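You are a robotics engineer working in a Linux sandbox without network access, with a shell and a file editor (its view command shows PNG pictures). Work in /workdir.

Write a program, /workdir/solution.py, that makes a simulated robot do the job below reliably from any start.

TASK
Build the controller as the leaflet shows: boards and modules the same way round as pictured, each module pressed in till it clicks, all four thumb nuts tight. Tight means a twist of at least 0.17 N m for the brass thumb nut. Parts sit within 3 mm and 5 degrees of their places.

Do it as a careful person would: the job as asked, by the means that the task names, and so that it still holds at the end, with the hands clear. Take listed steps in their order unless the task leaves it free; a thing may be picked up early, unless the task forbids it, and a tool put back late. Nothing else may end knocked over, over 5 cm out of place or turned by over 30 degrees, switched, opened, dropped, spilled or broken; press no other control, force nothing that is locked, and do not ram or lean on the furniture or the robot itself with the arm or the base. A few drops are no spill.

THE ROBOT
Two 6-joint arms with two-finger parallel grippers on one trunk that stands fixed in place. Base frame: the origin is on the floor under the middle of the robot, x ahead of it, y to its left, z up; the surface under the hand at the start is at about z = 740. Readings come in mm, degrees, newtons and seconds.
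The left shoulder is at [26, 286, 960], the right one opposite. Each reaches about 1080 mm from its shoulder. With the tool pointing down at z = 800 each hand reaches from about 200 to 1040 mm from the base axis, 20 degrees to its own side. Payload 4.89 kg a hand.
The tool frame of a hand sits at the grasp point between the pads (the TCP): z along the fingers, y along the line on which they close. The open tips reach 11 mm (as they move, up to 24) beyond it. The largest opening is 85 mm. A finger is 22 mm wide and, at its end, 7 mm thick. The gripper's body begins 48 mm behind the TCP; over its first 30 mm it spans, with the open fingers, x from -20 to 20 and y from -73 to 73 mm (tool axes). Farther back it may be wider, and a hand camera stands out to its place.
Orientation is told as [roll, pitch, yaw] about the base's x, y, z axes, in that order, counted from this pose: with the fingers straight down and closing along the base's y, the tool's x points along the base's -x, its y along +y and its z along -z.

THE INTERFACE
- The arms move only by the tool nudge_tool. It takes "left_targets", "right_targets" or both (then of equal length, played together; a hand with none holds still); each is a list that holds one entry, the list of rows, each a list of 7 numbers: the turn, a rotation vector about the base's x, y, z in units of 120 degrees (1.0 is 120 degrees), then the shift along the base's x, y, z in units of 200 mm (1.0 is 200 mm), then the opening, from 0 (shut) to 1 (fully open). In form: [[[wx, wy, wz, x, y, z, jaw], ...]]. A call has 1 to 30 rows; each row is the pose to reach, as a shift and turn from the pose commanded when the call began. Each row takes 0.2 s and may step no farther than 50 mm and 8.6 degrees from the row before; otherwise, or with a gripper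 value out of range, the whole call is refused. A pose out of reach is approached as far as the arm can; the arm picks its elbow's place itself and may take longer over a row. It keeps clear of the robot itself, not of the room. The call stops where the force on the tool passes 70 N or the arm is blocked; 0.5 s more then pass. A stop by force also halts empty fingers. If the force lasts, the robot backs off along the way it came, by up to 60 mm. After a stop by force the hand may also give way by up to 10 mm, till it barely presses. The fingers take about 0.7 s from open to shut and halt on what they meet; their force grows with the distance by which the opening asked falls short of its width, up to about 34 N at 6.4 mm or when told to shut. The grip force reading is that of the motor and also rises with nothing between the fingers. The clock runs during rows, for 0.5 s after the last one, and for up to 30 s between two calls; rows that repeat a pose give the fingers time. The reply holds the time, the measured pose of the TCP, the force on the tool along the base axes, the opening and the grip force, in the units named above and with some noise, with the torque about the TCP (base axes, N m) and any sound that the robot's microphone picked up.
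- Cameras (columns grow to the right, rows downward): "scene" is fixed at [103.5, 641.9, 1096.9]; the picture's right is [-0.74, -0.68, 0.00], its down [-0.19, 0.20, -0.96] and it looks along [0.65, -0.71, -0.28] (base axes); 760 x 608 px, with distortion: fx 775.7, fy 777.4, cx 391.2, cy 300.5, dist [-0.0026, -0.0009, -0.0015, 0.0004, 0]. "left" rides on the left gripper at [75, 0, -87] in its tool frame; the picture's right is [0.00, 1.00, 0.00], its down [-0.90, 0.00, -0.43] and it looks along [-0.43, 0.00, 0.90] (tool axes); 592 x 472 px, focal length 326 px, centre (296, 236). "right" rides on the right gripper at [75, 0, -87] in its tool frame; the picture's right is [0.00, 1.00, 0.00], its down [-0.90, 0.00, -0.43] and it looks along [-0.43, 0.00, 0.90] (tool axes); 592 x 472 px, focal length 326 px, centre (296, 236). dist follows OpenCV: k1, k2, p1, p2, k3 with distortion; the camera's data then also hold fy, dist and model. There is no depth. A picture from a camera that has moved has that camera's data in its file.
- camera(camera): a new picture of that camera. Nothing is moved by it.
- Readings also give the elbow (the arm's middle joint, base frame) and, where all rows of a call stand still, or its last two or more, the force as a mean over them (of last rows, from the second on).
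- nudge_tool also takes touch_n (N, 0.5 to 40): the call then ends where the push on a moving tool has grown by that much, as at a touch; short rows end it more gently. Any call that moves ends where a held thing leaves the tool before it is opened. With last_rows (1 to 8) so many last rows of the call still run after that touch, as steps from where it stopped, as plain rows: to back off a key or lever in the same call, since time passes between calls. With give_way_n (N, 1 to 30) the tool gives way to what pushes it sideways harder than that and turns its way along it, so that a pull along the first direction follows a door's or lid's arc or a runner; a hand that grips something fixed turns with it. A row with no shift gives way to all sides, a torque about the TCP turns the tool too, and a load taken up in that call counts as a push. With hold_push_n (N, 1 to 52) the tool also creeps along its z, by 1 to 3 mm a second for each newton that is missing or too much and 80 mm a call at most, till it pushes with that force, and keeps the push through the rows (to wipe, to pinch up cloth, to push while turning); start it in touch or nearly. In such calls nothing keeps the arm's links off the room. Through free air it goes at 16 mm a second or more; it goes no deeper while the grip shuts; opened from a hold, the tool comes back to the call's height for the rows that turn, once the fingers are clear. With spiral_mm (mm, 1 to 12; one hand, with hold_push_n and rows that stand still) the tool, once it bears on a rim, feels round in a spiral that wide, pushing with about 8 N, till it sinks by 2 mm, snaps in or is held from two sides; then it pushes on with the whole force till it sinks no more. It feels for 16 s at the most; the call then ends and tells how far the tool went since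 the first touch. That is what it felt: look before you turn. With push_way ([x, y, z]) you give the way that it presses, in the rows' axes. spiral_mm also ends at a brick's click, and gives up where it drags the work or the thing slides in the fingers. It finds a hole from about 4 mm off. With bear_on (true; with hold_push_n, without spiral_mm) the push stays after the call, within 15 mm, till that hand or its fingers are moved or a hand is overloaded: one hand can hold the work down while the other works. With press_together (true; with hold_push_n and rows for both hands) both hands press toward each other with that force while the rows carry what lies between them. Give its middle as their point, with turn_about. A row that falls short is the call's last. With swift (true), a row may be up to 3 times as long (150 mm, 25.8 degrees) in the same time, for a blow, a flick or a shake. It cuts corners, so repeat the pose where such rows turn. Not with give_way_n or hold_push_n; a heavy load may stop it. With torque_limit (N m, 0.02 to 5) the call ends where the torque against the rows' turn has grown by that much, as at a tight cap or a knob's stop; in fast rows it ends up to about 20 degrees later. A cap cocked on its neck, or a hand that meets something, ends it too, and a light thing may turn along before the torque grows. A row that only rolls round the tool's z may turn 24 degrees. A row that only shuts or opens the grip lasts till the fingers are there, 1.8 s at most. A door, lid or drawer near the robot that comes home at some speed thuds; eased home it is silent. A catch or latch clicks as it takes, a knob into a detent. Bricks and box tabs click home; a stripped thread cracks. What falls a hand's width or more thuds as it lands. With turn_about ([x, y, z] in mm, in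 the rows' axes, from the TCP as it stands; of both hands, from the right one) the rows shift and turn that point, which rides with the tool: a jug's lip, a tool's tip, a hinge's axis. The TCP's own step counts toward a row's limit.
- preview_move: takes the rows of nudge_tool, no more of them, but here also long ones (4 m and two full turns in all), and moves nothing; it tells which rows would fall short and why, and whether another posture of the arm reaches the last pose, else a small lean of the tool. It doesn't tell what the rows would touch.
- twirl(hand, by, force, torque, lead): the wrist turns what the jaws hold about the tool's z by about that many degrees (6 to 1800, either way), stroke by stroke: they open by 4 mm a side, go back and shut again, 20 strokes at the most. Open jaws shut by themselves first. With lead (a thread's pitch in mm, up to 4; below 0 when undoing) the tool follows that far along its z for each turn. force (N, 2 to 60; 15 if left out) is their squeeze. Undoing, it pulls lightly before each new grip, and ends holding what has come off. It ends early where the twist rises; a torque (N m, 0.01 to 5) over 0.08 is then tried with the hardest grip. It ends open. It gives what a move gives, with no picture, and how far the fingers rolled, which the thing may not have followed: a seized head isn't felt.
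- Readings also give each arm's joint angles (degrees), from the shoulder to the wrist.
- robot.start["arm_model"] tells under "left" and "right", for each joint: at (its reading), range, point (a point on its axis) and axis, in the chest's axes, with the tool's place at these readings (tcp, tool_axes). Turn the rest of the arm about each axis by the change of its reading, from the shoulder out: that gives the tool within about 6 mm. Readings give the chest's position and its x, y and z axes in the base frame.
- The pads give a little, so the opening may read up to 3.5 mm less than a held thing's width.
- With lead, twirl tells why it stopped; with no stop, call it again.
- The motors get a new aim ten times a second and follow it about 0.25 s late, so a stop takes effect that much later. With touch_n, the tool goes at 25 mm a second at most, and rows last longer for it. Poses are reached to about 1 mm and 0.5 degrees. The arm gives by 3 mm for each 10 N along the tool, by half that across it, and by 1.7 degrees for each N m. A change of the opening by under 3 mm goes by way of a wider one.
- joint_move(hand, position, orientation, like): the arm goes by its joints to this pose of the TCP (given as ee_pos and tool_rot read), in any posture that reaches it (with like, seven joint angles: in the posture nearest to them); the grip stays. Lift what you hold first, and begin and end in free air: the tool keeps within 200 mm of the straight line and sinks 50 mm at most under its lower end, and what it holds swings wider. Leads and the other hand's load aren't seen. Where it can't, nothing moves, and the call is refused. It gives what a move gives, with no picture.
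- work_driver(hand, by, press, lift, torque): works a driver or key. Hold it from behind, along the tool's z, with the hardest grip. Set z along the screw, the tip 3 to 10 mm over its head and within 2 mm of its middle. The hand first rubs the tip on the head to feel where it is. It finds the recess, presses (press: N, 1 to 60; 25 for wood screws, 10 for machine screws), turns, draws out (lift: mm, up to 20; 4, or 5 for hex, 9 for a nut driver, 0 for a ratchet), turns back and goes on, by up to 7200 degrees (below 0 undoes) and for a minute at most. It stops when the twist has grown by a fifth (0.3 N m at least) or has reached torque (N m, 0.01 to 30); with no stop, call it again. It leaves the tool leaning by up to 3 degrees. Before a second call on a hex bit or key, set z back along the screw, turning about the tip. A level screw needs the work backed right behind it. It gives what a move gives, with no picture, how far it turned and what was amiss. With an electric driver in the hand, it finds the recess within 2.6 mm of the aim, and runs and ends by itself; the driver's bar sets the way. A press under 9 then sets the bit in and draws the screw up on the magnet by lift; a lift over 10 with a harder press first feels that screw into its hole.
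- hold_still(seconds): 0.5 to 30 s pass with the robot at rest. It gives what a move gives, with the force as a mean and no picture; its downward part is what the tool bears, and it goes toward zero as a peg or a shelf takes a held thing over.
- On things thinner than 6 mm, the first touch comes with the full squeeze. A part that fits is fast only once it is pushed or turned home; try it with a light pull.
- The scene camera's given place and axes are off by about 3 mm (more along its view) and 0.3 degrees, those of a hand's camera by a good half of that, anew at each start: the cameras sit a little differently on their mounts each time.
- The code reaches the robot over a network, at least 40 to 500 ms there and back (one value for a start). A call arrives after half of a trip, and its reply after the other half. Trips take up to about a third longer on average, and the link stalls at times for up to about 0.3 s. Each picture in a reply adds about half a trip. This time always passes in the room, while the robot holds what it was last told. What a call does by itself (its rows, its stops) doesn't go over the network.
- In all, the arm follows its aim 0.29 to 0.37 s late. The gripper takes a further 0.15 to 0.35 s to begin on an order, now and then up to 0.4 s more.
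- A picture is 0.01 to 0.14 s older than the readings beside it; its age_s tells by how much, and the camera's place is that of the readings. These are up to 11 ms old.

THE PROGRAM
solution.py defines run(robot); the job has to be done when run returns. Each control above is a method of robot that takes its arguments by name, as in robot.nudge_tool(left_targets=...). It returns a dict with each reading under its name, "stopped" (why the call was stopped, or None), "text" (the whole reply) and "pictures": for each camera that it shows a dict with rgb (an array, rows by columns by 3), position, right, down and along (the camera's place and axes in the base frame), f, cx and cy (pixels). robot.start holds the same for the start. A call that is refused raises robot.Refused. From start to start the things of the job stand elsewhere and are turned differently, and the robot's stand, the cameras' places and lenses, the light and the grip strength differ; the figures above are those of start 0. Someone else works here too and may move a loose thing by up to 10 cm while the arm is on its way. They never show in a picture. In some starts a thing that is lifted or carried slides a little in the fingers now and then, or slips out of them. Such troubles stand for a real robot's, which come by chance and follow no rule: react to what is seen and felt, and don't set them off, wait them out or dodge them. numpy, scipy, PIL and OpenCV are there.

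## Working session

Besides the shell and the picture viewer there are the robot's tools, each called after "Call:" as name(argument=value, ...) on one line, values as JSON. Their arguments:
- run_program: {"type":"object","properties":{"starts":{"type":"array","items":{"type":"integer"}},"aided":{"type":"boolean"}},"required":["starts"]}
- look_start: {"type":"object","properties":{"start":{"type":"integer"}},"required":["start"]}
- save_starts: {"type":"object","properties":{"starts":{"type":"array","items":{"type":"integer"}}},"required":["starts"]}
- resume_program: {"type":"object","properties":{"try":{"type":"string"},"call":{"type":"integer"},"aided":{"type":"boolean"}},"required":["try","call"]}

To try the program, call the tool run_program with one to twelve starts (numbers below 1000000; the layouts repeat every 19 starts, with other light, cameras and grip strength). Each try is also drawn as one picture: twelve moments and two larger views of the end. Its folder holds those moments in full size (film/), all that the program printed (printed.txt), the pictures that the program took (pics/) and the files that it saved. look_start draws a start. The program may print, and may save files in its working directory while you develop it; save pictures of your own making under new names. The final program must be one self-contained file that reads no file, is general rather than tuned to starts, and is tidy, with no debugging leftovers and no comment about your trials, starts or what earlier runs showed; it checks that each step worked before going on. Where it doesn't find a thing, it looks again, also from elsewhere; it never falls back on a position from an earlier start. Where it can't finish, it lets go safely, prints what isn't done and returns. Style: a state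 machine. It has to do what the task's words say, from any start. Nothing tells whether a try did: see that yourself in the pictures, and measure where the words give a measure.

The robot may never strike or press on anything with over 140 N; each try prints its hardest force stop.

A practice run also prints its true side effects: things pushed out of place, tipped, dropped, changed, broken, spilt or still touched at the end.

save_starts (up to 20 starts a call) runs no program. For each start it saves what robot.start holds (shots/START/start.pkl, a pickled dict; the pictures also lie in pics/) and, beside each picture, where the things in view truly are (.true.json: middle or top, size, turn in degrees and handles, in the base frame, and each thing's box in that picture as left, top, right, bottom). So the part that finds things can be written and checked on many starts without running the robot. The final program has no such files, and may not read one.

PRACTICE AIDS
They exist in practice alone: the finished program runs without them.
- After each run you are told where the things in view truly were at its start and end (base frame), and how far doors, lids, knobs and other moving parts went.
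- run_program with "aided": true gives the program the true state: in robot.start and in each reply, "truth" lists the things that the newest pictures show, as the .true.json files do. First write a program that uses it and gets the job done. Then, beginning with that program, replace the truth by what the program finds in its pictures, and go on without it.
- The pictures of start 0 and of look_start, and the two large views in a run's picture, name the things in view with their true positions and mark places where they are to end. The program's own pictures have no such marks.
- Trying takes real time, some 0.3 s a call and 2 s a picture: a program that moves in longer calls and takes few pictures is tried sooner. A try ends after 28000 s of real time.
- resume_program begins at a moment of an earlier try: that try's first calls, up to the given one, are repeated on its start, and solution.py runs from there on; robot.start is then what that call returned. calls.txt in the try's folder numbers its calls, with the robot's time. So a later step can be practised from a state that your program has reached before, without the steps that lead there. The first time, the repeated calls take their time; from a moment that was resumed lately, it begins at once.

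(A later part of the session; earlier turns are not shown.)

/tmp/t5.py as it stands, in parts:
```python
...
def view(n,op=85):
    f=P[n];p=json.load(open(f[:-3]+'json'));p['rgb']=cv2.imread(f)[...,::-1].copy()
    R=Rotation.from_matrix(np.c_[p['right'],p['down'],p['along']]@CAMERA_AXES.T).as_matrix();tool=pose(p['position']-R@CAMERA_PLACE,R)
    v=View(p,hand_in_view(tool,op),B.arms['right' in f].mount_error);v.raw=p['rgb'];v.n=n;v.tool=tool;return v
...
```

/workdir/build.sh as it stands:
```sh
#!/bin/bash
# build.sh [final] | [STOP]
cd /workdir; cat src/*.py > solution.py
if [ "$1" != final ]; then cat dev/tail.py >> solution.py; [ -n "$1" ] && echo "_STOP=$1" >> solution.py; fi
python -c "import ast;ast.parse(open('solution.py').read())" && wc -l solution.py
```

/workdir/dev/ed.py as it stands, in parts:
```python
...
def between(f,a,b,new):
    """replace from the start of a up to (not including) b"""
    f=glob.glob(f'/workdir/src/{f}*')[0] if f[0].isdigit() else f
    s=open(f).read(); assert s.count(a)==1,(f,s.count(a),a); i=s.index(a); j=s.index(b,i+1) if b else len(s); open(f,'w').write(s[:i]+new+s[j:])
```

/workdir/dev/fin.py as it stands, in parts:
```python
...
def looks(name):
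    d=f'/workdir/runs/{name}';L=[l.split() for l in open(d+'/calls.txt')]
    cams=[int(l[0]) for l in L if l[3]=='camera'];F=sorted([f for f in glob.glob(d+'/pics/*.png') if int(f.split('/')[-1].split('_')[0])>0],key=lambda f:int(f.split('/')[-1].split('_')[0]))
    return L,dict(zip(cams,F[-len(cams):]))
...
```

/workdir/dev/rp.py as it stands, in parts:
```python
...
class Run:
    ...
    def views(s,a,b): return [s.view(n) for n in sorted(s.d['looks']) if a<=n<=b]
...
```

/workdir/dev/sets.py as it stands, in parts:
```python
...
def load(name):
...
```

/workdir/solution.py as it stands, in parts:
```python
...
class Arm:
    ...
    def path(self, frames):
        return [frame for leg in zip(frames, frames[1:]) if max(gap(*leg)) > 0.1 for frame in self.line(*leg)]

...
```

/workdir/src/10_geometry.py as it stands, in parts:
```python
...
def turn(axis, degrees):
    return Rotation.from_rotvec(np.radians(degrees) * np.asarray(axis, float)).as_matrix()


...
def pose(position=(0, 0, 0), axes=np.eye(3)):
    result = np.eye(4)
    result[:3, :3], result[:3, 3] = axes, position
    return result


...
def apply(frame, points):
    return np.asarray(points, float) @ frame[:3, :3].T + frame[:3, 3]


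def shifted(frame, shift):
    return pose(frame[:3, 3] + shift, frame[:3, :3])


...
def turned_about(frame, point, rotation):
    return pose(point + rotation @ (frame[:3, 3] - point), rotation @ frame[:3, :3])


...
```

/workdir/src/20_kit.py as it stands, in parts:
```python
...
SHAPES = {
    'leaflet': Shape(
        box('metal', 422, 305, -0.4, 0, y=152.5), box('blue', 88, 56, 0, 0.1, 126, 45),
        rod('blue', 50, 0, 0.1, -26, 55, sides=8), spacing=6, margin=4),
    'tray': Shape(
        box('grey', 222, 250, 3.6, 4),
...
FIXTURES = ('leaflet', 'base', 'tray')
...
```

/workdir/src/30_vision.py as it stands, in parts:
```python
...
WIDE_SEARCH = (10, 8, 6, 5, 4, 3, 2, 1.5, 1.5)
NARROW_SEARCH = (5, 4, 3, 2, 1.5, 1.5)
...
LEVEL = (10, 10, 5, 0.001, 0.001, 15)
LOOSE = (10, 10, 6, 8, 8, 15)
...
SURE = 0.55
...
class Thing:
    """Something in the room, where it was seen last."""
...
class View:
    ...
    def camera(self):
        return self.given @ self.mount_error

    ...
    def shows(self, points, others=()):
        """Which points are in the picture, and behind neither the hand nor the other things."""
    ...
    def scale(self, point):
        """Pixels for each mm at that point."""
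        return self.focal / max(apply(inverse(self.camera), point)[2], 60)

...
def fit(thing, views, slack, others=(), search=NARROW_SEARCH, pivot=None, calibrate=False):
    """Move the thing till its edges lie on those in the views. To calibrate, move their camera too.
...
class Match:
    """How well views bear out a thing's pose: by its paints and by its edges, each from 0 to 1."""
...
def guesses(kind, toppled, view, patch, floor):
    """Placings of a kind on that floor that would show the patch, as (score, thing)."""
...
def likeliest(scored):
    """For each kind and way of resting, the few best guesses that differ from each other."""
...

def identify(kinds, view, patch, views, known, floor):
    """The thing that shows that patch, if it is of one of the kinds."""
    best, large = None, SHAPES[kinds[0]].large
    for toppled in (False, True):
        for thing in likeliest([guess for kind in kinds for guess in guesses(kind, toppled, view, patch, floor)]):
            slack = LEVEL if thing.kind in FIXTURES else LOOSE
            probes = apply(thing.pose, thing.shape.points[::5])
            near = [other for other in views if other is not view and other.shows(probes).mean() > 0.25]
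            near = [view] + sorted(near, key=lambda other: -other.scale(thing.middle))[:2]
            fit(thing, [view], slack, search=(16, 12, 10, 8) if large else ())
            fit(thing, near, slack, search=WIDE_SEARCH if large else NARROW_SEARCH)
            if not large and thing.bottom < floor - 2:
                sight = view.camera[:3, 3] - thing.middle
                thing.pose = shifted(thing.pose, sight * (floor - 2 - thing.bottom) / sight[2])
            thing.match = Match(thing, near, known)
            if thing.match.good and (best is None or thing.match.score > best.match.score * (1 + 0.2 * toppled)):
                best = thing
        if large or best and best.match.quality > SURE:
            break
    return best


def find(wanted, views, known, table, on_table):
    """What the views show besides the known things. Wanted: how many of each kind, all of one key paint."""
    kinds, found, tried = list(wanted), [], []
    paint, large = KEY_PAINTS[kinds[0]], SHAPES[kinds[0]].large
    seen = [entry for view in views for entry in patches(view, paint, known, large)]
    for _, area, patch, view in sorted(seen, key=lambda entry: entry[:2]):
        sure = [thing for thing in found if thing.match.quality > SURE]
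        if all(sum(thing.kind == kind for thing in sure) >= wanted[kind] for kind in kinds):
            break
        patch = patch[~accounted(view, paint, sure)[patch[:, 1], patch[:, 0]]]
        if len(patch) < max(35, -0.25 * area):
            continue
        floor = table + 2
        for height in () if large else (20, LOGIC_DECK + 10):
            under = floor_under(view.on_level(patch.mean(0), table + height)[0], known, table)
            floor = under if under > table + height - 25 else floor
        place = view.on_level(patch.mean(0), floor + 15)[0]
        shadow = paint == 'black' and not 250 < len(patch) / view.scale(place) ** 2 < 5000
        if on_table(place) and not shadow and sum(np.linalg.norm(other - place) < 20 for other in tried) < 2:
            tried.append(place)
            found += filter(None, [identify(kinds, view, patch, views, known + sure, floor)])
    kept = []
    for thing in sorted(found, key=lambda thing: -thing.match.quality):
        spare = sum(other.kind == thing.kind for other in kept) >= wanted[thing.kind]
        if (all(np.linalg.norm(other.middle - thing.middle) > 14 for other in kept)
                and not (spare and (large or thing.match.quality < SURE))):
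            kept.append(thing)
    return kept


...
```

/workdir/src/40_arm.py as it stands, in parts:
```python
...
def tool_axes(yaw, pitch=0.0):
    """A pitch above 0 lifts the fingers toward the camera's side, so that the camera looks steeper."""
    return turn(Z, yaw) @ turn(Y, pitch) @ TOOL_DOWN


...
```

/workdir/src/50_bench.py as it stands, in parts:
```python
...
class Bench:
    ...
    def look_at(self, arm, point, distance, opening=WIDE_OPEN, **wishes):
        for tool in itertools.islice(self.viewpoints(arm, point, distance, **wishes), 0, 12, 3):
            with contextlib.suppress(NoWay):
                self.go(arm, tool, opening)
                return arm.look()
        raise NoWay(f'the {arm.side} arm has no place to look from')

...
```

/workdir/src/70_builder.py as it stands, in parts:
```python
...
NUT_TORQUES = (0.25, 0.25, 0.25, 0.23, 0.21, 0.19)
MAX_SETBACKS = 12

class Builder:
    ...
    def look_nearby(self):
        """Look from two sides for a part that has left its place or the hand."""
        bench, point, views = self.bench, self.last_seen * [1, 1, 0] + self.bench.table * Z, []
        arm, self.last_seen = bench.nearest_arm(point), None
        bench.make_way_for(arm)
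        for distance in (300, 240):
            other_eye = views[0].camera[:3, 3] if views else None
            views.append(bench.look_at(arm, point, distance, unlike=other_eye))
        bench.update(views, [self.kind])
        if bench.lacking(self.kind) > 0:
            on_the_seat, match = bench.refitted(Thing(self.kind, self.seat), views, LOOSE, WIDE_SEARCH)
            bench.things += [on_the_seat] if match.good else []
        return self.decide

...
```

```bash
cd /workdir && export OMP_NUM_THREADS=1 && python - <<'E'
from dev.ed import *
between('30',"def identify(","def find(",'''def try_out(thing, view, views, known, floor):
    """Fit a guess to the view that it came from and to the two best others, and match it with them."""
    slack, large = LEVEL if thing.kind in FIXTURES else LOOSE, thing.shape.large
    probes = apply(thing.pose, thing.shape.points[::5])
    near = [other for other in views if other is not view and other.shows(probes).mean() > 0.25]
    near = [view] + sorted(near, key=lambda other: -other.scale(thing.middle))[:2]
    fit(thing, [view], slack, search=(16, 12, 10, 8) if large else ())
    fit(thing, near, slack, search=WIDE_SEARCH if large else NARROW_SEARCH)
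    if not large and thing.bottom < floor - 2:
        sight = view.camera[:3, 3] - thing.middle
        thing.pose = shifted(thing.pose, sight * (floor - 2 - thing.bottom) / sight[2])
    thing.match = Match(thing, near, known)


def tipped(thing):
    """The ways in which a fallen part may lean on something instead of lying flat."""
    return [Thing(thing.kind, turned_about(thing.pose, thing.middle, turn(axis, angle)))
            for axis in thing.pose[:3, :3].T if abs(axis[2]) < 0.7 for angle in (-35, 35)]


def identify(kinds, view, patch, views, known, floor):
    """The thing that shows that patch, if it is of one of the kinds: upright, or else toppled or leaning."""
    best = None
    for toppled in (False, True):
        tried = likeliest([guess for kind in kinds for guess in guesses(kind, toppled, view, patch, floor)])
        for thing in tried:
            try_out(thing, view, views, known, floor)
            if thing.match.good and (best is None or thing.match.score > best.match.score * (1 + 0.2 * toppled)):
                best = thing
        if SHAPES[kinds[0]].large or best and best.match.quality > SURE + 0.15 * toppled:
            return best
    for thing in tipped(max(tried, key=lambda thing: thing.match.score)) if best and tried else ():
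        for _ in range(2):
            try_out(thing, view, views, known, floor)
        if thing.match.good and thing.match.quality > SURE and thing.match.score > 1.2 * best.match.score:
            best = thing
    return best


''')
sub('70',"""        for distance in (300, 240):
            other_eye = views[0].camera[:3, 3] if views else None
            views.append(bench.look_at(arm, point, distance, unlike=other_eye))
""","""        views = [bench.look_at(arm, point, 300, like=pose(axes=tool_axes(70 * (self.setbacks - 1))))]
        views.append(bench.look_at(arm, point, 240, unlike=views[0].camera[:3, 3]))
""")
sub('70',"bench, point, views = self.bench, self.last_seen * [1, 1, 0] + self.bench.table * Z, []","bench, point = self.bench, self.last_seen * [1, 1, 0] + self.bench.table * Z")
sub('70',"Look from two sides for a part that has left its place or the hand.","Look from two sides, other ones each time, for a part that has left its place or the hand.")
sub('70',"MAX_SETBACKS = 12","MAX_SETBACKS = 18")
E
python /tmp/t5.py; python -m dev.treg /tmp/regB.pkl; python -m dev.treg /tmp/regA.pkl /tmp/regB.pkl
```

```text
power board [696.1  39.4 770.8] h-131 t0 (0.81,0.86,looks 0.86,q 0.61,s 5080,True) [array([ 1.1, -1.8,  2. ]), array([-0.4, -0.5,  1. ])] [650.68  21.69 758.8 ]
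(194, 196) fuse [627.2  39.7 760.7] h50 t134 [ 44.6 -52.5   5.7] [-0.   -0.73 -0.69] 747.9 (0.83,0.95,looks 2.00,q 0.79,s 159,True) ('right', np.float64(17.0)) 1
(205, 207) fuse [627.8  40.2 760.7] h-129 t129 [ 43.8 -52.4   5.7] [-0.08  0.78 -0.63] 747.5 (0.94,0.84,looks 2.00,q 0.79,s 337,True) ('right', np.float64(18.8)) 1
(209, 211) fuse [627.8  39.9 759.9] h51 t131 [ 44.1 -52.2   4.9] [ 0.06 -0.75 -0.65] 746.6 (0.94,0.84,looks 2.00,q 0.80,s 339,True) ('right', np.float64(18.7)) 1
(213, 215) fuse [627.8  40.  760.4] h-129 t126 [ 44.  -52.3   5.4] [-0.09  0.8  -0.59] 747.3 (0.95,0.84,looks 2.00,q 0.80,s 340,True) ('right', np.float64(18.6)) 1
(217, 219) fuse [627.9  39.9 760.3] h-129 t131 [ 44.  -52.2   5.3] [-0.05  0.75 -0.65] 747.1 (0.95,0.88,looks 2.00,q 0.83,s 358,True) ('right', np.float64(19.0)) 1
(221, 223) fuse [627.9  39.9 760.2] h-129 t131 [ 44.  -52.2   5.2] [-0.05  0.75 -0.66] 747.0 (0.94,0.82,looks 2.00,q 0.77,s 329,True) ('right', np.float64(18.8)) 1
(225, 227) fuse [627.8  40.2 760.9] h-129 t129 [ 43.8 -52.4   5.9] [-0.07  0.77 -0.63] 747.8 (0.95,0.84,looks 2.00,q 0.80,s 341,True) ('left', np.float64(17.4)) 1
(237, 239) fuse [627.4  39.8 760.6] h-130 t132 [ 44.4 -52.5   5.6] [-0.01  0.74 -0.67] 747.8 (0.92,0.93,looks 2.00,q 0.86,s 299,True) ('right', np.float64(17.3)) 1
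20 210.87203525200002 209.706895827 199
```

```bash
cd /workdir && ./build.sh final && cp solution.py dev/final_v3.py && awk 'length>120' solution.py | wc -l; diff dev/final_v2.py solution.py | grep -c '^[<>]'; sed -n '/def look_nearby/,/def approach/p' solution.py
```

```text
1792 solution.py
0
58
    def look_nearby(self):
        """Look from two sides, other ones each time, for a part that has left its place or the hand."""
        bench, point = self.bench, self.last_seen * [1, 1, 0] + self.bench.table * Z
        arm, self.last_seen = bench.nearest_arm(point), None
        bench.make_way_for(arm)
        views = [bench.look_at(arm, point, 300, like=pose(axes=tool_axes(70 * (self.setbacks - 1))))]
        views.append(bench.look_at(arm, point, 240, unlike=views[0].camera[:3, 3]))
        bench.update(views, [self.kind])
        if bench.lacking(self.kind) > 0:
            on_the_seat, match = bench.refitted(Thing(self.kind, self.seat), views, LOOSE, WIDE_SEARCH)
            bench.things += [on_the_seat] if match.good else []
        return self.decide

    def approach(self):
```

Call:
run_program(starts=[3012,3013,3014,3015,3016,3017,3018,3019,3020,3021,3022,3023])

```text
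start 3012: the program ran to its end; ended at 1578 s after 759 calls; force stops 0; side effects: none; picture: runs/021_start3012/film.png
truly, at the start (base frame, mm): controller base middle [668.0, 40.0, 775.0], turned -90.0 degrees; power board middle [546.0, 338.0, 769.0], turned 25.0 degrees; logic board middle [720.0, 289.0, 765.0], turned -100.0 degrees; long red spacer middle [803.0, 33.0, 763.0], turned 128.0 degrees; long red spacer middle [504.0, -1.0, 763.0], turned -77.0 degrees; long red spacer middle [871.0, -252.0, 763.0], turned -3.0 degrees; long red spacer middle [493.0, -287.0, 763.0], turned 124.0 degrees; motor driver module middle [450.0, -224.0, 753.0], turned 107.0 degrees; motor driver module middle [602.0, -348.0, 753.0], turned 1.0 degrees; plug-in relay middle [598.0, -208.0, 762.0], turned 52.0 degrees; blade fuse middle [692.0, -111.0, 758.0], turned -91.0 degrees; processor module middle [613.0, -90.0, 754.0], turned 74.0 degrees; radio module middle [533.0, -362.0, 750.0], turned 172.0 degrees; terminal plug middle [470.0, -149.0, 752.0], turned 61.0 degrees; terminal plug middle [666.0, -340.0, 752.0], turned -101.0 degrees; brass thumb nut middle [545.0, -2.0, 746.0], turned 47.0 degrees
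truly, at the end (base frame, mm): controller base middle [664.0, 39.0, 775.0], turned -90.0 degrees; power board middle [665.0, 39.0, 771.0], turned -90.0 degrees; logic board middle [662.0, 38.0, 814.0], turned -90.0 degrees; long red spacer middle [622.0, 111.0, 780.0], turned 86.0 degrees; long red spacer middle [706.0, -33.0, 780.0], turned -90.0 degrees; long red spacer middle [622.0, -33.0, 780.0], turned 90.0 degrees; motor driver module middle [644.0, 81.0, 772.0], turned -90.0 degrees; plug-in relay middle [684.0, -4.0, 777.0], turned -90.0 degrees; blade fuse middle [642.0, -4.0, 773.0], turned -90.0 degrees; processor module middle [664.0, 78.0, 817.0], turned -90.0 degrees; radio module middle [667.0, 0.0, 816.0], turned -90.0 degrees; terminal plug middle [703.0, 58.0, 819.0], turned -90.0 degrees; terminal plug middle [702.0, 19.0, 819.0], turned -90.0 degrees; brass thumb nut middle [706.0, 110.0, 811.0], turned 134.0 degrees; brass thumb nut middle [706.0, -34.0, 811.0], turned 95.0 degrees; brass thumb nut middle [622.0, -33.0, 811.0], turned -55.0 degrees
Setback in carry: stopped in row 5 (right hand): the held thing left the tool; the commanded pose is now the measured one
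Setback in approach: no hand can get at the spacer
Setback in approach: the spacer lies otherwise than it seemed
Setback in approach: the nut is no longer where it was
Setback in approach: the nut lies otherwise than it seemed
The controller is built.

start 3013: the program ran to its end; ended at 1739 s after 709 calls; force stops 0; side effects: none; picture: runs/021_start3013/film.png
truly, at the start (base frame, mm): controller base middle [618.0, 1.0, 775.0], turned 90.0 degrees; power board middle [562.0, 194.0, 770.0], turned -89.0 degrees; logic board middle [757.0, 316.0, 762.0], turned 77.0 degrees; long red spacer middle [814.0, -15.0, 763.0], turned 77.0 degrees; long red spacer middle [903.0, -314.0, 763.0], turned -155.0 degrees; long red spacer middle [582.0, -295.0, 767.0], turned 178.0 degrees; long red spacer middle [862.0, -268.0, 763.0], turned 117.0 degrees; motor driver module middle [508.0, -258.0, 753.0], turned -149.0 degrees; motor driver module middle [892.0, -379.0, 753.0], turned -67.0 degrees; plug-in relay middle [737.0, -213.0, 762.0], turned 14.0 degrees; blade fuse middle [780.0, -103.0, 754.0], turned 92.0 degrees; processor module middle [656.0, -424.0, 750.0], turned 32.0 degrees; radio module middle [386.0, -217.0, 750.0], turned -75.0 degrees; terminal plug middle [756.0, -452.0, 752.0], turned -91.0 degrees; terminal plug middle [729.0, -40.0, 752.0], turned 1.0 degrees; brass thumb nut middle [627.0, -186.0, 750.0], turned -159.0 degrees
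truly, at the end (base frame, mm): controller base middle [613.0, 2.0, 775.0], turned 91.0 degrees; power board middle [614.0, 1.0, 771.0], turned 91.0 degrees; logic board middle [616.0, 1.0, 814.0], turned 91.0 degrees; long red spacer middle [572.0, -71.0, 780.0], turned 99.0 degrees; long red spacer middle [656.0, -70.0, 780.0], turned -149.0 degrees; long red spacer middle [571.0, 73.0, 780.0], turned -152.0 degrees; long red spacer middle [654.0, 74.0, 780.0], turned 94.0 degrees; motor driver module middle [594.0, -41.0, 772.0], turned 91.0 degrees; motor driver module middle [636.0, -40.0, 772.0], turned 91.0 degrees; plug-in relay middle [594.0, 44.0, 777.0], turned 91.0 degrees; processor module middle [615.0, -38.0, 817.0], turned 91.0 degrees; radio module middle [611.0, 40.0, 816.0], turned 91.0 degrees; terminal plug middle [575.0, 20.0, 819.0], turned 91.0 degrees; terminal plug middle [576.0, -18.0, 819.0], turned 91.0 degrees; brass thumb nut middle [654.0, 74.0, 811.0], turned -77.0 degrees; brass thumb nut middle [570.0, 73.0, 811.0], turned 98.0 degrees
Setback in carry: stopped in row 1 (left hand): the held thing left the tool; the commanded pose is now the measured one
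Setback in carry: stopped in row 1 (left hand): the held thing left the tool; the commanded pose is now the measured one
Setback in approach: the nut lies otherwise than it seemed
The controller is built.

start 3014: the program ran to its end; ended at 1591 s after 630 calls; force stops 0; side effects: none; picture: runs/021_start3014/film.png
truly, at the start (base frame, mm): controller base middle [607.0, -17.0, 775.0], turned -100.0 degrees; power board middle [554.0, 287.0, 770.0], turned -95.0 degrees; logic board middle [700.0, 294.0, 765.0], turned -94.0 degrees; long red spacer middle [719.0, 22.0, 763.0], turned 98.0 degrees; long red spacer middle [499.0, -118.0, 763.0], turned 1.0 degrees; long red spacer middle [576.0, -350.0, 767.0], turned 116.0 degrees; long red spacer middle [832.0, -238.0, 763.0], turned 118.0 degrees; motor driver module middle [860.0, -393.0, 753.0], turned -159.0 degrees; motor driver module middle [515.0, -202.0, 757.0], turned 87.0 degrees; plug-in relay middle [496.0, -72.0, 758.0], turned 169.0 degrees; blade fuse middle [495.0, -397.0, 754.0], turned -14.0 degrees; processor module middle [408.0, -199.0, 750.0], turned 112.0 degrees; radio module middle [737.0, -114.0, 750.0], turned 48.0 degrees; terminal plug middle [569.0, -421.0, 752.0], turned -93.0 degrees; terminal plug middle [747.0, -46.0, 752.0], turned -8.0 degrees; brass thumb nut middle [495.0, 65.0, 746.0], turned 61.0 degrees
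truly, at the end (base frame, mm): controller base middle [605.0, -17.0, 775.0], turned -99.0 degrees; power board middle [605.0, -18.0, 771.0], turned -99.0 degrees; logic board middle [602.0, -17.0, 814.0], turned -99.0 degrees; long red spacer middle [635.0, -95.0, 780.0], turned -161.0 degrees; long red spacer middle [552.0, -82.0, 780.0], turned 77.0 degrees; long red spacer middle [575.0, 61.0, 780.0], turned 88.0 degrees; plug-in relay middle [617.0, -63.0, 777.0], turned -99.0 degrees; processor module middle [610.0, 21.0, 817.0], turned -99.0 degrees; radio module middle [600.0, -57.0, 816.0], turned -99.0 degrees; terminal plug middle [639.0, -42.0, 819.0], turned -99.0 degrees; terminal plug middle [645.0, -5.0, 819.0], turned -99.0 degrees; brass thumb nut middle [658.0, 47.0, 811.0], turned 153.0 degrees; brass thumb nut middle [635.0, -95.0, 811.0], turned 157.0 degrees; brass thumb nut middle [552.0, -82.0, 811.0], turned 86.0 degrees; brass thumb nut middle [575.0, 60.0, 811.0], turned 145.0 degrees; board tray middle [625.0, 271.0, 747.0], turned -85.0 degrees
The controller is built.

start 3015: the program ran to its end; ended at 2057 s after 724 calls; force stops 0; side effects: none; picture: runs/021_start3015/film.png
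truly, at the start (base frame, mm): controller base middle [711.0, 58.0, 775.0], turned -11.0 degrees; power board middle [546.0, 305.0, 768.0], turned 146.0 degrees; logic board middle [748.0, 289.0, 765.0], turned -86.0 degrees; long red spacer middle [906.0, -257.0, 763.0], turned 159.0 degrees; long red spacer middle [791.0, -377.0, 763.0], turned -63.0 degrees; long red spacer middle [865.0, -212.0, 763.0], turned -61.0 degrees; long red spacer middle [742.0, -373.0, 763.0], turned -38.0 degrees; motor driver module middle [608.0, -172.0, 757.0], turned -33.0 degrees; motor driver module middle [675.0, -273.0, 757.0], turned -25.0 degrees; plug-in relay middle [615.0, -330.0, 758.0], turned -65.0 degrees; blade fuse middle [510.0, 100.0, 754.0], turned 58.0 degrees; processor module middle [758.0, -190.0, 754.0], turned 93.0 degrees; radio module middle [503.0, -159.0, 750.0], turned -137.0 degrees; terminal plug middle [441.0, -14.0, 752.0], turned 107.0 degrees; terminal plug middle [756.0, -231.0, 756.0], turned -114.0 degrees; brass thumb nut middle [728.0, -329.0, 746.0], turned 7.0 degrees
truly, at the end (base frame, mm): controller base middle [708.0, 58.0, 775.0], turned -11.0 degrees; power board middle [709.0, 58.0, 771.0], turned -11.0 degrees; logic board middle [708.0, 55.0, 814.0], turned -11.0 degrees; long red spacer middle [646.0, 113.0, 780.0], turned -72.0 degrees; long red spacer middle [630.0, 31.0, 780.0], turned -126.0 degrees; motor driver module middle [664.0, 46.0, 772.0], turned -11.0 degrees; blade fuse middle [747.0, 27.0, 773.0], turned -11.0 degrees; processor module middle [670.0, 64.0, 817.0], turned -11.0 degrees; radio module middle [747.0, 53.0, 816.0], turned -10.0 degrees; terminal plug middle [697.0, 99.0, 819.0], turned -10.0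 degrees; terminal plug middle [734.0, 92.0, 819.0], turned -10.0 degrees; brass thumb nut middle [771.0, 3.0, 811.0], turned 49.0 degrees; brass thumb nut middle [787.0, 86.0, 811.0], turned -125.0 degrees; brass thumb nut middle [646.0, 113.0, 811.0], turned -108.0 degrees; brass thumb nut middle [630.0, 31.0, 811.0], turned 21.0 degrees; board tray middle [685.0, 285.0, 747.0], turned -86.0 degrees
Setback in grasp: the fingers met something on their way down
The controller is built.

start 3016: the program ran to its end; ended at 1598 s after 647 calls; force stops 0; side effects: none; picture: runs/021_start3016/film.png
truly, at the start (base frame, mm): controller base middle [688.0, -43.0, 775.0], turned -171.0 degrees; power board middle [519.0, 168.0, 764.0], turned -73.0 degrees; logic board middle [671.0, 296.0, 765.0], turned -89.0 degrees; long red spacer middle [662.0, -392.0, 763.0], turned 10.0 degrees; long red spacer middle [659.0, -445.0, 763.0], turned -88.0 degrees; long red spacer middle [661.0, -259.0, 767.0], turned -75.0 degrees; long red spacer middle [824.0, -462.0, 763.0], turned 18.0 degrees; motor driver module middle [611.0, -422.0, 753.0], turned 71.0 degrees; motor driver module middle [942.0, -351.0, 753.0], turned -12.0 degrees; plug-in relay middle [867.0, -330.0, 758.0], turned 178.0 degrees; blade fuse middle [452.0, -79.0, 754.0], turned -20.0 degrees; processor module middle [512.0, -275.0, 750.0], turned 161.0 degrees; radio module middle [648.0, 83.0, 750.0], turned 174.0 degrees; terminal plug middle [777.0, -244.0, 756.0], turned -111.0 degrees; terminal plug middle [721.0, 82.0, 752.0], turned -12.0 degrees; brass thumb nut middle [688.0, -198.0, 750.0], turned 39.0 degrees
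truly, at the end (base frame, mm): controller base middle [686.0, -44.0, 775.0], turned -171.0 degrees; power board middle [685.0, -44.0, 771.0], turned -171.0 degrees; logic board middle [686.0, -42.0, 814.0], turned -171.0 degrees; long red spacer middle [621.0, -97.0, 780.0], turned 7.0 degrees; long red spacer middle [608.0, -15.0, 780.0], turned -110.0 degrees; plug-in relay middle [646.0, -70.0, 777.0], turned -171.0 degrees; blade fuse middle [639.0, -28.0, 773.0], turned -171.0 degrees; processor module middle [725.0, -37.0, 817.0], turned -171.0 degrees; radio module middle [648.0, -52.0, 816.0], turned -171.0 degrees; terminal plug middle [711.0, -79.0, 819.0], turned -171.0 degrees; terminal plug middle [674.0, -85.0, 819.0], turned -171.0 degrees; brass thumb nut middle [608.0, -14.0, 811.0], turned 72.0 degrees; brass thumb nut middle [621.0, -97.0, 811.0], turned 76.0 degrees; brass thumb nut middle [764.0, -75.0, 811.0], turned -94.0 degrees; brass thumb nut middle [750.0, 8.0, 811.0], turned 52.0 degrees; board tray middle [660.0, 248.0, 747.0], turned -84.0 degrees
Setback in carry: stopped in row 7 (right hand): the held thing left the tool; the commanded pose is now the measured one
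The controller is built.

start 3017: the program ran to its end; ended at 1575 s after 699 calls; force stops 0; side effects: none; picture: runs/021_start3017/film.png
truly, at the start (base frame, mm): controller base middle [719.0, 62.0, 775.0], turned 22.0 degrees; power board middle [602.0, 324.0, 770.0], turned 73.0 degrees; logic board middle [778.0, 295.0, 765.0], turned -104.0 degrees; long red spacer middle [924.0, -257.0, 763.0], turned -130.0 degrees; long red spacer middle [552.0, -283.0, 763.0], turned 77.0 degrees; long red spacer middle [563.0, 63.0, 763.0], turned 165.0 degrees; long red spacer middle [741.0, -118.0, 767.0], turned -2.0 degrees; motor driver module middle [886.0, -351.0, 753.0], turned 110.0 degrees; motor driver module middle [815.0, -103.0, 757.0], turned 174.0 degrees; plug-in relay middle [600.0, -378.0, 758.0], turned -84.0 degrees; blade fuse middle [460.0, -309.0, 754.0], turned 141.0 degrees; processor module middle [698.0, -69.0, 750.0], turned -70.0 degrees; radio module middle [492.0, -202.0, 750.0], turned -174.0 degrees; terminal plug middle [776.0, -153.0, 756.0], turned 124.0 degrees; terminal plug middle [532.0, -363.0, 752.0], turned -38.0 degrees; brass thumb nut middle [495.0, 134.0, 746.0], turned 22.0 degrees
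truly, at the end (base frame, mm): controller base middle [718.0, 64.0, 775.0], turned 22.0 degrees; power board middle [718.0, 65.0, 771.0], turned 22.0 degrees; logic board middle [719.0, 62.0, 814.0], turned 22.0 degrees; long red spacer middle [666.0, -2.0, 780.0], turned -43.0 degrees; long red spacer middle [635.0, 77.0, 780.0], turned 139.0 degrees; motor driver module middle [671.0, 69.0, 772.0], turned 22.0 degrees; motor driver module middle [687.0, 30.0, 772.0], turned 22.0 degrees; processor module middle [682.0, 50.0, 817.0], turned 22.0 degrees; radio module middle [753.0, 81.0, 816.0], turned 22.0 degrees; terminal plug middle [686.0, 93.0, 819.0], turned 22.0 degrees; terminal plug middle [721.0, 107.0, 819.0], turned 22.0 degrees; brass thumb nut middle [769.0, 130.0, 811.0], turned 113.0 degrees; brass thumb nut middle [635.0, 76.0, 811.0], turned -57.0 degrees; brass thumb nut middle [800.0, 52.0, 811.0], turned -107.0 degrees; brass thumb nut middle [666.0, -2.0, 811.0], turned 76.0 degrees
Setback in approach: the fuse lies otherwise than it seemed
Setback in approach: the spacer lies otherwise than it seemed
The controller is built.

start 3018: the program ran to its end; ended at 1623 s after 654 calls; force stops 0; side effects: none; picture: runs/021_start3018/film.png
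truly, at the start (base frame, mm): controller base middle [708.0, 62.0, 775.0], turned 6.0 degrees; power board middle [542.0, 362.0, 768.0], turned 79.0 degrees; logic board middle [684.0, 365.0, 765.0], turned 95.0 degrees; long red spacer middle [444.0, -194.0, 763.0], turned -134.0 degrees; long red spacer middle [960.0, -207.0, 763.0], turned -12.0 degrees; long red spacer middle [862.0, -183.0, 763.0], turned 61.0 degrees; long red spacer middle [543.0, -312.0, 763.0], turned 73.0 degrees; motor driver module middle [438.0, -34.0, 753.0], turned 109.0 degrees; motor driver module middle [621.0, -363.0, 753.0], turned 121.0 degrees; plug-in relay middle [613.0, -261.0, 762.0], turned 165.0 degrees; blade fuse middle [528.0, 2.0, 754.0], turned -97.0 degrees; processor module middle [595.0, -66.0, 752.0], turned -169.0 degrees; radio module middle [828.0, -367.0, 750.0], turned 20.0 degrees; terminal plug middle [750.0, -252.0, 756.0], turned -84.0 degrees; terminal plug middle [551.0, 107.0, 752.0], turned 51.0 degrees; brass thumb nut middle [436.0, -291.0, 746.0], turned -176.0 degrees
truly, at the end (base frame, mm): controller base middle [704.0, 63.0, 775.0], turned 6.0 degrees; power board middle [703.0, 64.0, 771.0], turned 6.0 degrees; logic board middle [704.0, 61.0, 814.0], turned 6.0 degrees; long red spacer middle [628.0, 97.0, 780.0], turned -175.0 degrees; long red spacer middle [637.0, 14.0, 780.0], turned -52.0 degrees; long red spacer middle [780.0, 30.0, 780.0], turned 4.0 degrees; motor driver module middle [659.0, 80.0, 772.0], turned 6.0 degrees; motor driver module middle [664.0, 38.0, 772.0], turned 6.0 degrees; blade fuse middle [749.0, 46.0, 773.0], turned 6.0 degrees; processor module middle [665.0, 58.0, 817.0], turned 6.0 degrees; radio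 module middle [742.0, 70.0, 816.0], turned 6.0 degrees; terminal plug middle [681.0, 99.0, 819.0], turned 6.0 degrees; terminal plug middle [719.0, 103.0, 819.0], turned 6.0 degrees; brass thumb nut middle [628.0, 97.0, 811.0], turned -41.0 degrees; brass thumb nut middle [780.0, 30.0, 811.0], turned -74.0 degrees; brass thumb nut middle [637.0, 14.0, 811.0], turned 74.0 degrees
The controller is built.

start 3019: the program ran to its end; ended at 1665 s after 713 calls; force stops 0; side effects: none; picture: runs/021_start3019/film.png
truly, at the start (base frame, mm): controller base middle [668.0, 33.0, 775.0], turned -89.0 degrees; power board middle [553.0, 260.0, 770.0], turned 61.0 degrees; logic board middle [722.0, 372.0, 765.0], turned -78.0 degrees; long red spacer middle [503.0, -209.0, 763.0], turned -115.0 degrees; long red spacer middle [599.0, -204.0, 767.0], turned -138.0 degrees; long red spacer middle [481.0, -14.0, 763.0], turned -110.0 degrees; long red spacer middle [671.0, -422.0, 763.0], turned -79.0 degrees; motor driver module middle [785.0, -16.0, 753.0], turned -67.0 degrees; motor driver module middle [709.0, -373.0, 753.0], turned 42.0 degrees; plug-in relay middle [459.0, -168.0, 758.0], turned -102.0 degrees; blade fuse middle [818.0, -343.0, 754.0], turned 29.0 degrees; processor module middle [829.0, -192.0, 749.0], turned -10.0 degrees; radio module middle [600.0, -136.0, 754.0], turned 83.0 degrees; terminal plug middle [569.0, 20.0, 752.0], turned -24.0 degrees; terminal plug middle [556.0, 80.0, 752.0], turned -98.0 degrees; brass thumb nut middle [785.0, 125.0, 746.0], turned -170.0 degrees
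truly, at the end (base frame, mm): controller base middle [669.0, 28.0, 775.0], turned -89.0 degrees; power board middle [668.0, 28.0, 771.0], turned -89.0 degrees; logic board middle [666.0, 28.0, 814.0], turned -88.0 degrees; long red spacer middle [629.0, -45.0, 780.0], turned -70.0 degrees; long red spacer middle [709.0, 101.0, 780.0], turned -35.0 degrees; long red spacer middle [712.0, -43.0, 780.0], turned 153.0 degrees; long red spacer middle [625.0, 99.0, 780.0], turned -82.0 degrees; motor driver module middle [646.0, 69.0, 772.0], turned -89.0 degrees; plug-in relay middle [688.0, -15.0, 777.0], turned -89.0 degrees; blade fuse middle [646.0, -16.0, 773.0], turned -88.0 degrees; processor module middle [667.0, 67.0, 817.0], turned -88.0 degrees; radio module middle [672.0, -11.0, 816.0], turned -88.0 degrees; terminal plug middle [707.0, 11.0, 819.0], turned -89.0 degrees; terminal plug middle [706.0, 48.0, 819.0], turned -89.0 degrees; brass thumb nut middle [709.0, 101.0, 811.0], turned -89.0 degrees; brass thumb nut middle [625.0, 99.0, 811.0], turned 66.0 degrees
Setback in slide_on: the spacer did not go down the studs
Setback in slide_on: the spacer did not go down the studs
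Setback in start_nut: the nut did not take the thread
The controller is built.

start 3020: the program ran to its end; ended at 1697 s after 657 calls; force stops 0; side effects: none; picture: runs/021_start3020/film.png
truly, at the start (base frame, mm): controller base middle [706.0, -3.0, 775.0], turned -95.0 degrees; power board middle [617.0, 308.0, 770.0], turned 138.0 degrees; logic board middle [778.0, 259.0, 765.0], turned -92.0 degrees; long red spacer middle [817.0, -352.0, 767.0], turned 139.0 degrees; long red spacer middle [534.0, -63.0, 763.0], turned -166.0 degrees; long red spacer middle [514.0, 1.0, 763.0], turned 148.0 degrees; long red spacer middle [847.0, -2.0, 763.0], turned -73.0 degrees; motor driver module middle [922.0, -309.0, 753.0], turned -65.0 degrees; motor driver module middle [900.0, -383.0, 753.0], turned 84.0 degrees; plug-in relay middle [655.0, -437.0, 758.0], turned 178.0 degrees; blade fuse middle [598.0, -23.0, 754.0], turned 164.0 degrees; processor module middle [637.0, -315.0, 754.0], turned -156.0 degrees; radio module middle [785.0, -314.0, 754.0], turned 75.0 degrees; terminal plug middle [684.0, -179.0, 756.0], turned 83.0 degrees; terminal plug middle [596.0, 51.0, 752.0], turned 31.0 degrees; brass thumb nut middle [758.0, -424.0, 746.0], turned 171.0 degrees
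truly, at the end (base frame, mm): controller base middle [704.0, -1.0, 775.0], turned -95.0 degrees; power board middle [704.0, -2.0, 771.0], turned -95.0 degrees; logic board middle [702.0, -1.0, 814.0], turned -95.0 degrees; long red spacer middle [669.0, 73.0, 780.0], turned 144.0 degrees; long red spacer middle [657.0, -70.0, 780.0], turned -37.0 degrees; motor driver module middle [686.0, 42.0, 772.0], turned -95.0 degrees; blade fuse middle [677.0, -43.0, 773.0], turned -95.0 degrees; processor module middle [708.0, 37.0, 817.0], turned -95.0 degrees; radio module middle [704.0, -41.0, 816.0], turned -95.0 degrees; terminal plug middle [745.0, 14.0, 819.0], turned -95.0 degrees; terminal plug middle [742.0, -23.0, 819.0], turned -95.0 degrees; brass thumb nut middle [741.0, -76.0, 811.0], turned -83.0 degrees; brass thumb nut middle [657.0, -70.0, 811.0], turned -6.0 degrees; brass thumb nut middle [752.0, 67.0, 811.0], turned 33.0 degrees; brass thumb nut middle [668.0, 74.0, 811.0], turned -77.0 degrees
The controller is built.

start 3021: the program ran to its end; ended at 1449 s after 647 calls; force stops 0; side effects: none; picture: runs/021_start3021/film.png
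truly, at the start (base frame, mm): controller base middle [668.0, 40.0, 775.0], turned -90.0 degrees; power board middle [502.0, 158.0, 756.0], turned -67.0 degrees; logic board middle [742.0, 298.0, 765.0], turned -90.0 degrees; long red spacer middle [488.0, -163.0, 763.0], turned 134.0 degrees; long red spacer middle [766.0, -390.0, 763.0], turned 168.0 degrees; long red spacer middle [737.0, -138.0, 767.0], turned -17.0 degrees; long red spacer middle [652.0, -74.0, 763.0], turned 26.0 degrees; motor driver module middle [652.0, -379.0, 753.0], turned 147.0 degrees; motor driver module middle [888.0, -289.0, 753.0], turned 116.0 degrees; plug-in relay middle [884.0, -227.0, 758.0], turned 25.0 degrees; blade fuse middle [603.0, -133.0, 758.0], turned 29.0 degrees; processor module middle [467.0, -40.0, 750.0], turned 51.0 degrees; radio module middle [778.0, -105.0, 754.0], turned -80.0 degrees; terminal plug middle [792.0, 115.0, 752.0], turned 30.0 degrees; terminal plug middle [797.0, 3.0, 752.0], turned -171.0 degrees; brass thumb nut middle [554.0, -353.0, 746.0], turned -163.0 degrees
truly, at the end (base frame, mm): controller base middle [666.0, 40.0, 775.0], turned -90.0 degrees; power board middle [665.0, 40.0, 771.0], turned -90.0 degrees; logic board middle [663.0, 39.0, 814.0], turned -90.0 degrees; long red spacer middle [624.0, -32.0, 780.0], turned -149.0 degrees; long red spacer middle [625.0, 112.0, 780.0], turned -33.0 degrees; motor driver module middle [644.0, 82.0, 772.0], turned -90.0 degrees; plug-in relay middle [684.0, -3.0, 777.0], turned -90.0 degrees; blade fuse middle [642.0, -3.0, 773.0], turned -90.0 degrees; processor module middle [665.0, 78.0, 817.0], turned -91.0 degrees; radio module middle [668.0, 0.0, 816.0], turned -91.0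 degrees; terminal plug middle [704.0, 20.0, 819.0], turned -90.0 degrees; terminal plug middle [704.0, 58.0, 819.0], turned -90.0 degrees; brass thumb nut middle [707.0, -33.0, 811.0], turned -80.0 degrees; brass thumb nut middle [708.0, 111.0, 811.0], turned 98.0 degrees; brass thumb nut middle [623.0, -32.0, 811.0], turned 153.0 degrees; brass thumb nut middle [624.0, 112.0, 811.0], turned -100.0 degrees
Setback in carry: stopped in row 2 (right hand): the held thing left the tool; the commanded pose is now the measured one
The controller is built.

start 3022: the program ran to its end; ended at 1643 s after 640 calls; force stops 0; side effects: none; picture: runs/021_start3022/film.png
truly, at the start (base frame, mm): controller base middle [600.0, 37.0, 775.0], turned -19.0 degrees; power board middle [490.0, 283.0, 765.0], turned -45.0 degrees; logic board middle [714.0, 277.0, 765.0], turned -93.0 degrees; long red spacer middle [632.0, -132.0, 767.0], turned -6.0 degrees; long red spacer middle [525.0, -348.0, 763.0], turned -156.0 degrees; long red spacer middle [847.0, -196.0, 763.0], turned -163.0 degrees; long red spacer middle [686.0, -272.0, 767.0], turned 63.0 degrees; motor driver module middle [526.0, -151.0, 753.0], turned 160.0 degrees; motor driver module middle [862.0, -242.0, 753.0], turned -38.0 degrees; plug-in relay middle [843.0, -345.0, 758.0], turned -16.0 degrees; blade fuse middle [669.0, -103.0, 758.0], turned -143.0 degrees; processor module middle [741.0, 92.0, 750.0], turned 167.0 degrees; radio module middle [507.0, -89.0, 750.0], turned -60.0 degrees; terminal plug middle [624.0, -350.0, 752.0], turned 160.0 degrees; terminal plug middle [770.0, -188.0, 756.0], turned 144.0 degrees; brass thumb nut middle [568.0, -356.0, 746.0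], turned 155.0 degrees
truly, at the end (base frame, mm): controller base middle [598.0, 34.0, 775.0], turned -20.0 degrees; power board middle [598.0, 34.0, 771.0], turned -20.0 degrees; logic board middle [597.0, 32.0, 814.0], turned -20.0 degrees; long red spacer middle [544.0, 98.0, 780.0], turned 42.0 degrees; long red spacer middle [651.0, -30.0, 780.0], turned -79.0 degrees; long red spacer middle [515.0, 20.0, 780.0], turned -24.0 degrees; motor driver module middle [552.0, 28.0, 772.0], turned -20.0 degrees; blade fuse middle [631.0, -3.0, 773.0], turned -20.0 degrees; processor module middle [561.0, 48.0, 817.0], turned -20.0 degrees; radio module middle [636.0, 23.0, 816.0], turned -20.0 degrees; terminal plug middle [594.0, 77.0, 819.0], turned -20.0 degrees; terminal plug middle [629.0, 64.0, 819.0], turned -20.0 degrees; brass thumb nut middle [651.0, -30.0, 811.0], turned -117.0 degrees; brass thumb nut middle [516.0, 20.0, 811.0], turned 100.0 degrees; brass thumb nut middle [544.0, 98.0, 811.0], turned 143.0 degrees; brass thumb nut middle [680.0, 49.0, 811.0], turned -69.0 degrees
The controller is built.

start 3023: the program ran to its end; ended at 1464 s after 620 calls; force stops 0; side effects: none; picture: runs/021_start3023/film.png
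truly, at the start (base frame, mm): controller base middle [698.0, 39.0, 775.0], turned -132.0 degrees; power board middle [553.0, 312.0, 768.0], turned -58.0 degrees; logic board middle [750.0, 273.0, 765.0], turned -88.0 degrees; long red spacer middle [546.0, -130.0, 763.0], turned -130.0 degrees; long red spacer middle [863.0, -282.0, 763.0], turned 176.0 degrees; long red spacer middle [610.0, -414.0, 763.0], turned 146.0 degrees; long red spacer middle [737.0, -171.0, 767.0], turned -168.0 degrees; motor driver module middle [737.0, -224.0, 757.0], turned 61.0 degrees; motor driver module middle [474.0, -194.0, 753.0], turned -88.0 degrees; plug-in relay middle [546.0, -31.0, 758.0], turned -88.0 degrees; blade fuse middle [658.0, -94.0, 758.0], turned -179.0 degrees; processor module middle [577.0, -284.0, 754.0], turned -57.0 degrees; radio module middle [504.0, -83.0, 750.0], turned 109.0 degrees; terminal plug middle [679.0, -131.0, 756.0], turned 94.0 degrees; terminal plug middle [594.0, -231.0, 756.0], turned -135.0 degrees; brass thumb nut middle [493.0, -7.0, 746.0], turned 82.0 degrees
truly, at the end (base frame, mm): controller base middle [697.0, 39.0, 775.0], turned -131.0 degrees; power board middle [697.0, 38.0, 771.0], turned -131.0 degrees; logic board middle [694.0, 40.0, 814.0], turned -131.0 degrees; long red spacer middle [775.0, 66.0, 780.0], turned -129.0 degrees; long red spacer middle [618.0, 12.0, 780.0], turned 163.0 degrees; long red spacer middle [680.0, -43.0, 780.0], turned -129.0 degrees; plug-in relay middle [683.0, -7.0, 777.0], turned -132.0 degrees; blade fuse middle [652.0, 21.0, 773.0], turned -132.0 degrees; processor module middle [721.0, 68.0, 817.0], turned -132.0 degrees; radio module middle [672.0, 8.0, 816.0], turned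 -131.0 degrees; terminal plug middle [713.0, -1.0, 819.0], turned -131.0 degrees; terminal plug middle [738.0, 28.0, 819.0], turned -131.0 degrees; brass thumb nut middle [681.0, -43.0, 811.0], turned 178.0 degrees; brass thumb nut middle [618.0, 12.0, 811.0], turned 73.0 degrees; brass thumb nut middle [712.0, 121.0, 811.0], turned -132.0 degrees; brass thumb nut middle [776.0, 65.0, 811.0], turned -29.0 degrees
The controller is built.
```

```bash
cd /workdir && cmp solution.py runs/021_start3023/solution.py && cat > /tmp/m2.py <<'E'
import sys;sys.path.insert(0,'/workdir')
import cv2,json,numpy as np
from dev.fin import looks
E={3012:(664,39,-90),3013:(613,2,91),3014:(605,-17,-99),3015:(708,58,-11),3016:(686,-44,-171),3017:(718,64,22),3018:(704,63,6),3019:(669,28,-89),3020:(704,-1,-95),3021:(666,40,-90),3022:(598,34,-20),3023:(697,39,-131)}
def rect(f,e,z):
    im=cv2.imread(f);j=json.load(open(f[:-3]+'json'));a=np.radians(e[2]);u,v=np.meshgrid(np.linspace(-100,100,300),np.linspace(75,-75,225))
    P=np.dstack([e[0]+u*np.cos(a)-v*np.sin(a),e[1]+u*np.sin(a)+v*np.cos(a),u*0+z])-j['position'];d=(P@j['along']).clip(1)
    return cv2.remap(im,np.float32(j['f']*(P@j['right'])/d+j['cx']),np.float32(j['f']*(P@j['down'])/d+j['cy']),cv2.INTER_CUBIC),np.array(j['position'])
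def share(im,h):
    H=cv2.cvtColor(im,cv2.COLOR_BGR2HSV);return ((abs(H[...,0].astype(int)-h)<14)&(H[...,1]>80)&(H[...,2]>50)).mean()
T=[]
for s,e in E.items():
    L,P=looks(f'021_start{s}');N=sorted(P);tw=[int(l[0]) for l in L if l[3]=='twirl']
    C=[rect(P[n],e,765) for n in [n for n in N if n<tw[0]][-16:]]
    low=max(C,key=lambda c:share(c[0],75)*(np.linalg.norm(c[1][:2]-e[:2])<150))[0]
    top=rect(P[N[-3]],e,812)[0];last=cv2.resize(cv2.imread(P[N[-1]])[:400],(300,225))
    t=np.vstack([low,top,last]);cv2.putText(t,str(s),(3,14),0,.5,(0,255,255),2);T.append(t)
cv2.imwrite('v/end021.png',np.vstack([np.hstack(T[:6]),np.hstack(T[6:])]))
import glob
F=[cv2.resize(cv2.imread(sorted(glob.glob(f'runs/021_start{s}/film/*'))[-1]),(450,360)) for s in E]
cv2.imwrite('v/end021b.png',np.vstack([np.hstack(F[i:i+4]) for i in (0,4,8)]))
E
python /tmp/m2.py
```

```text
(no output)
```

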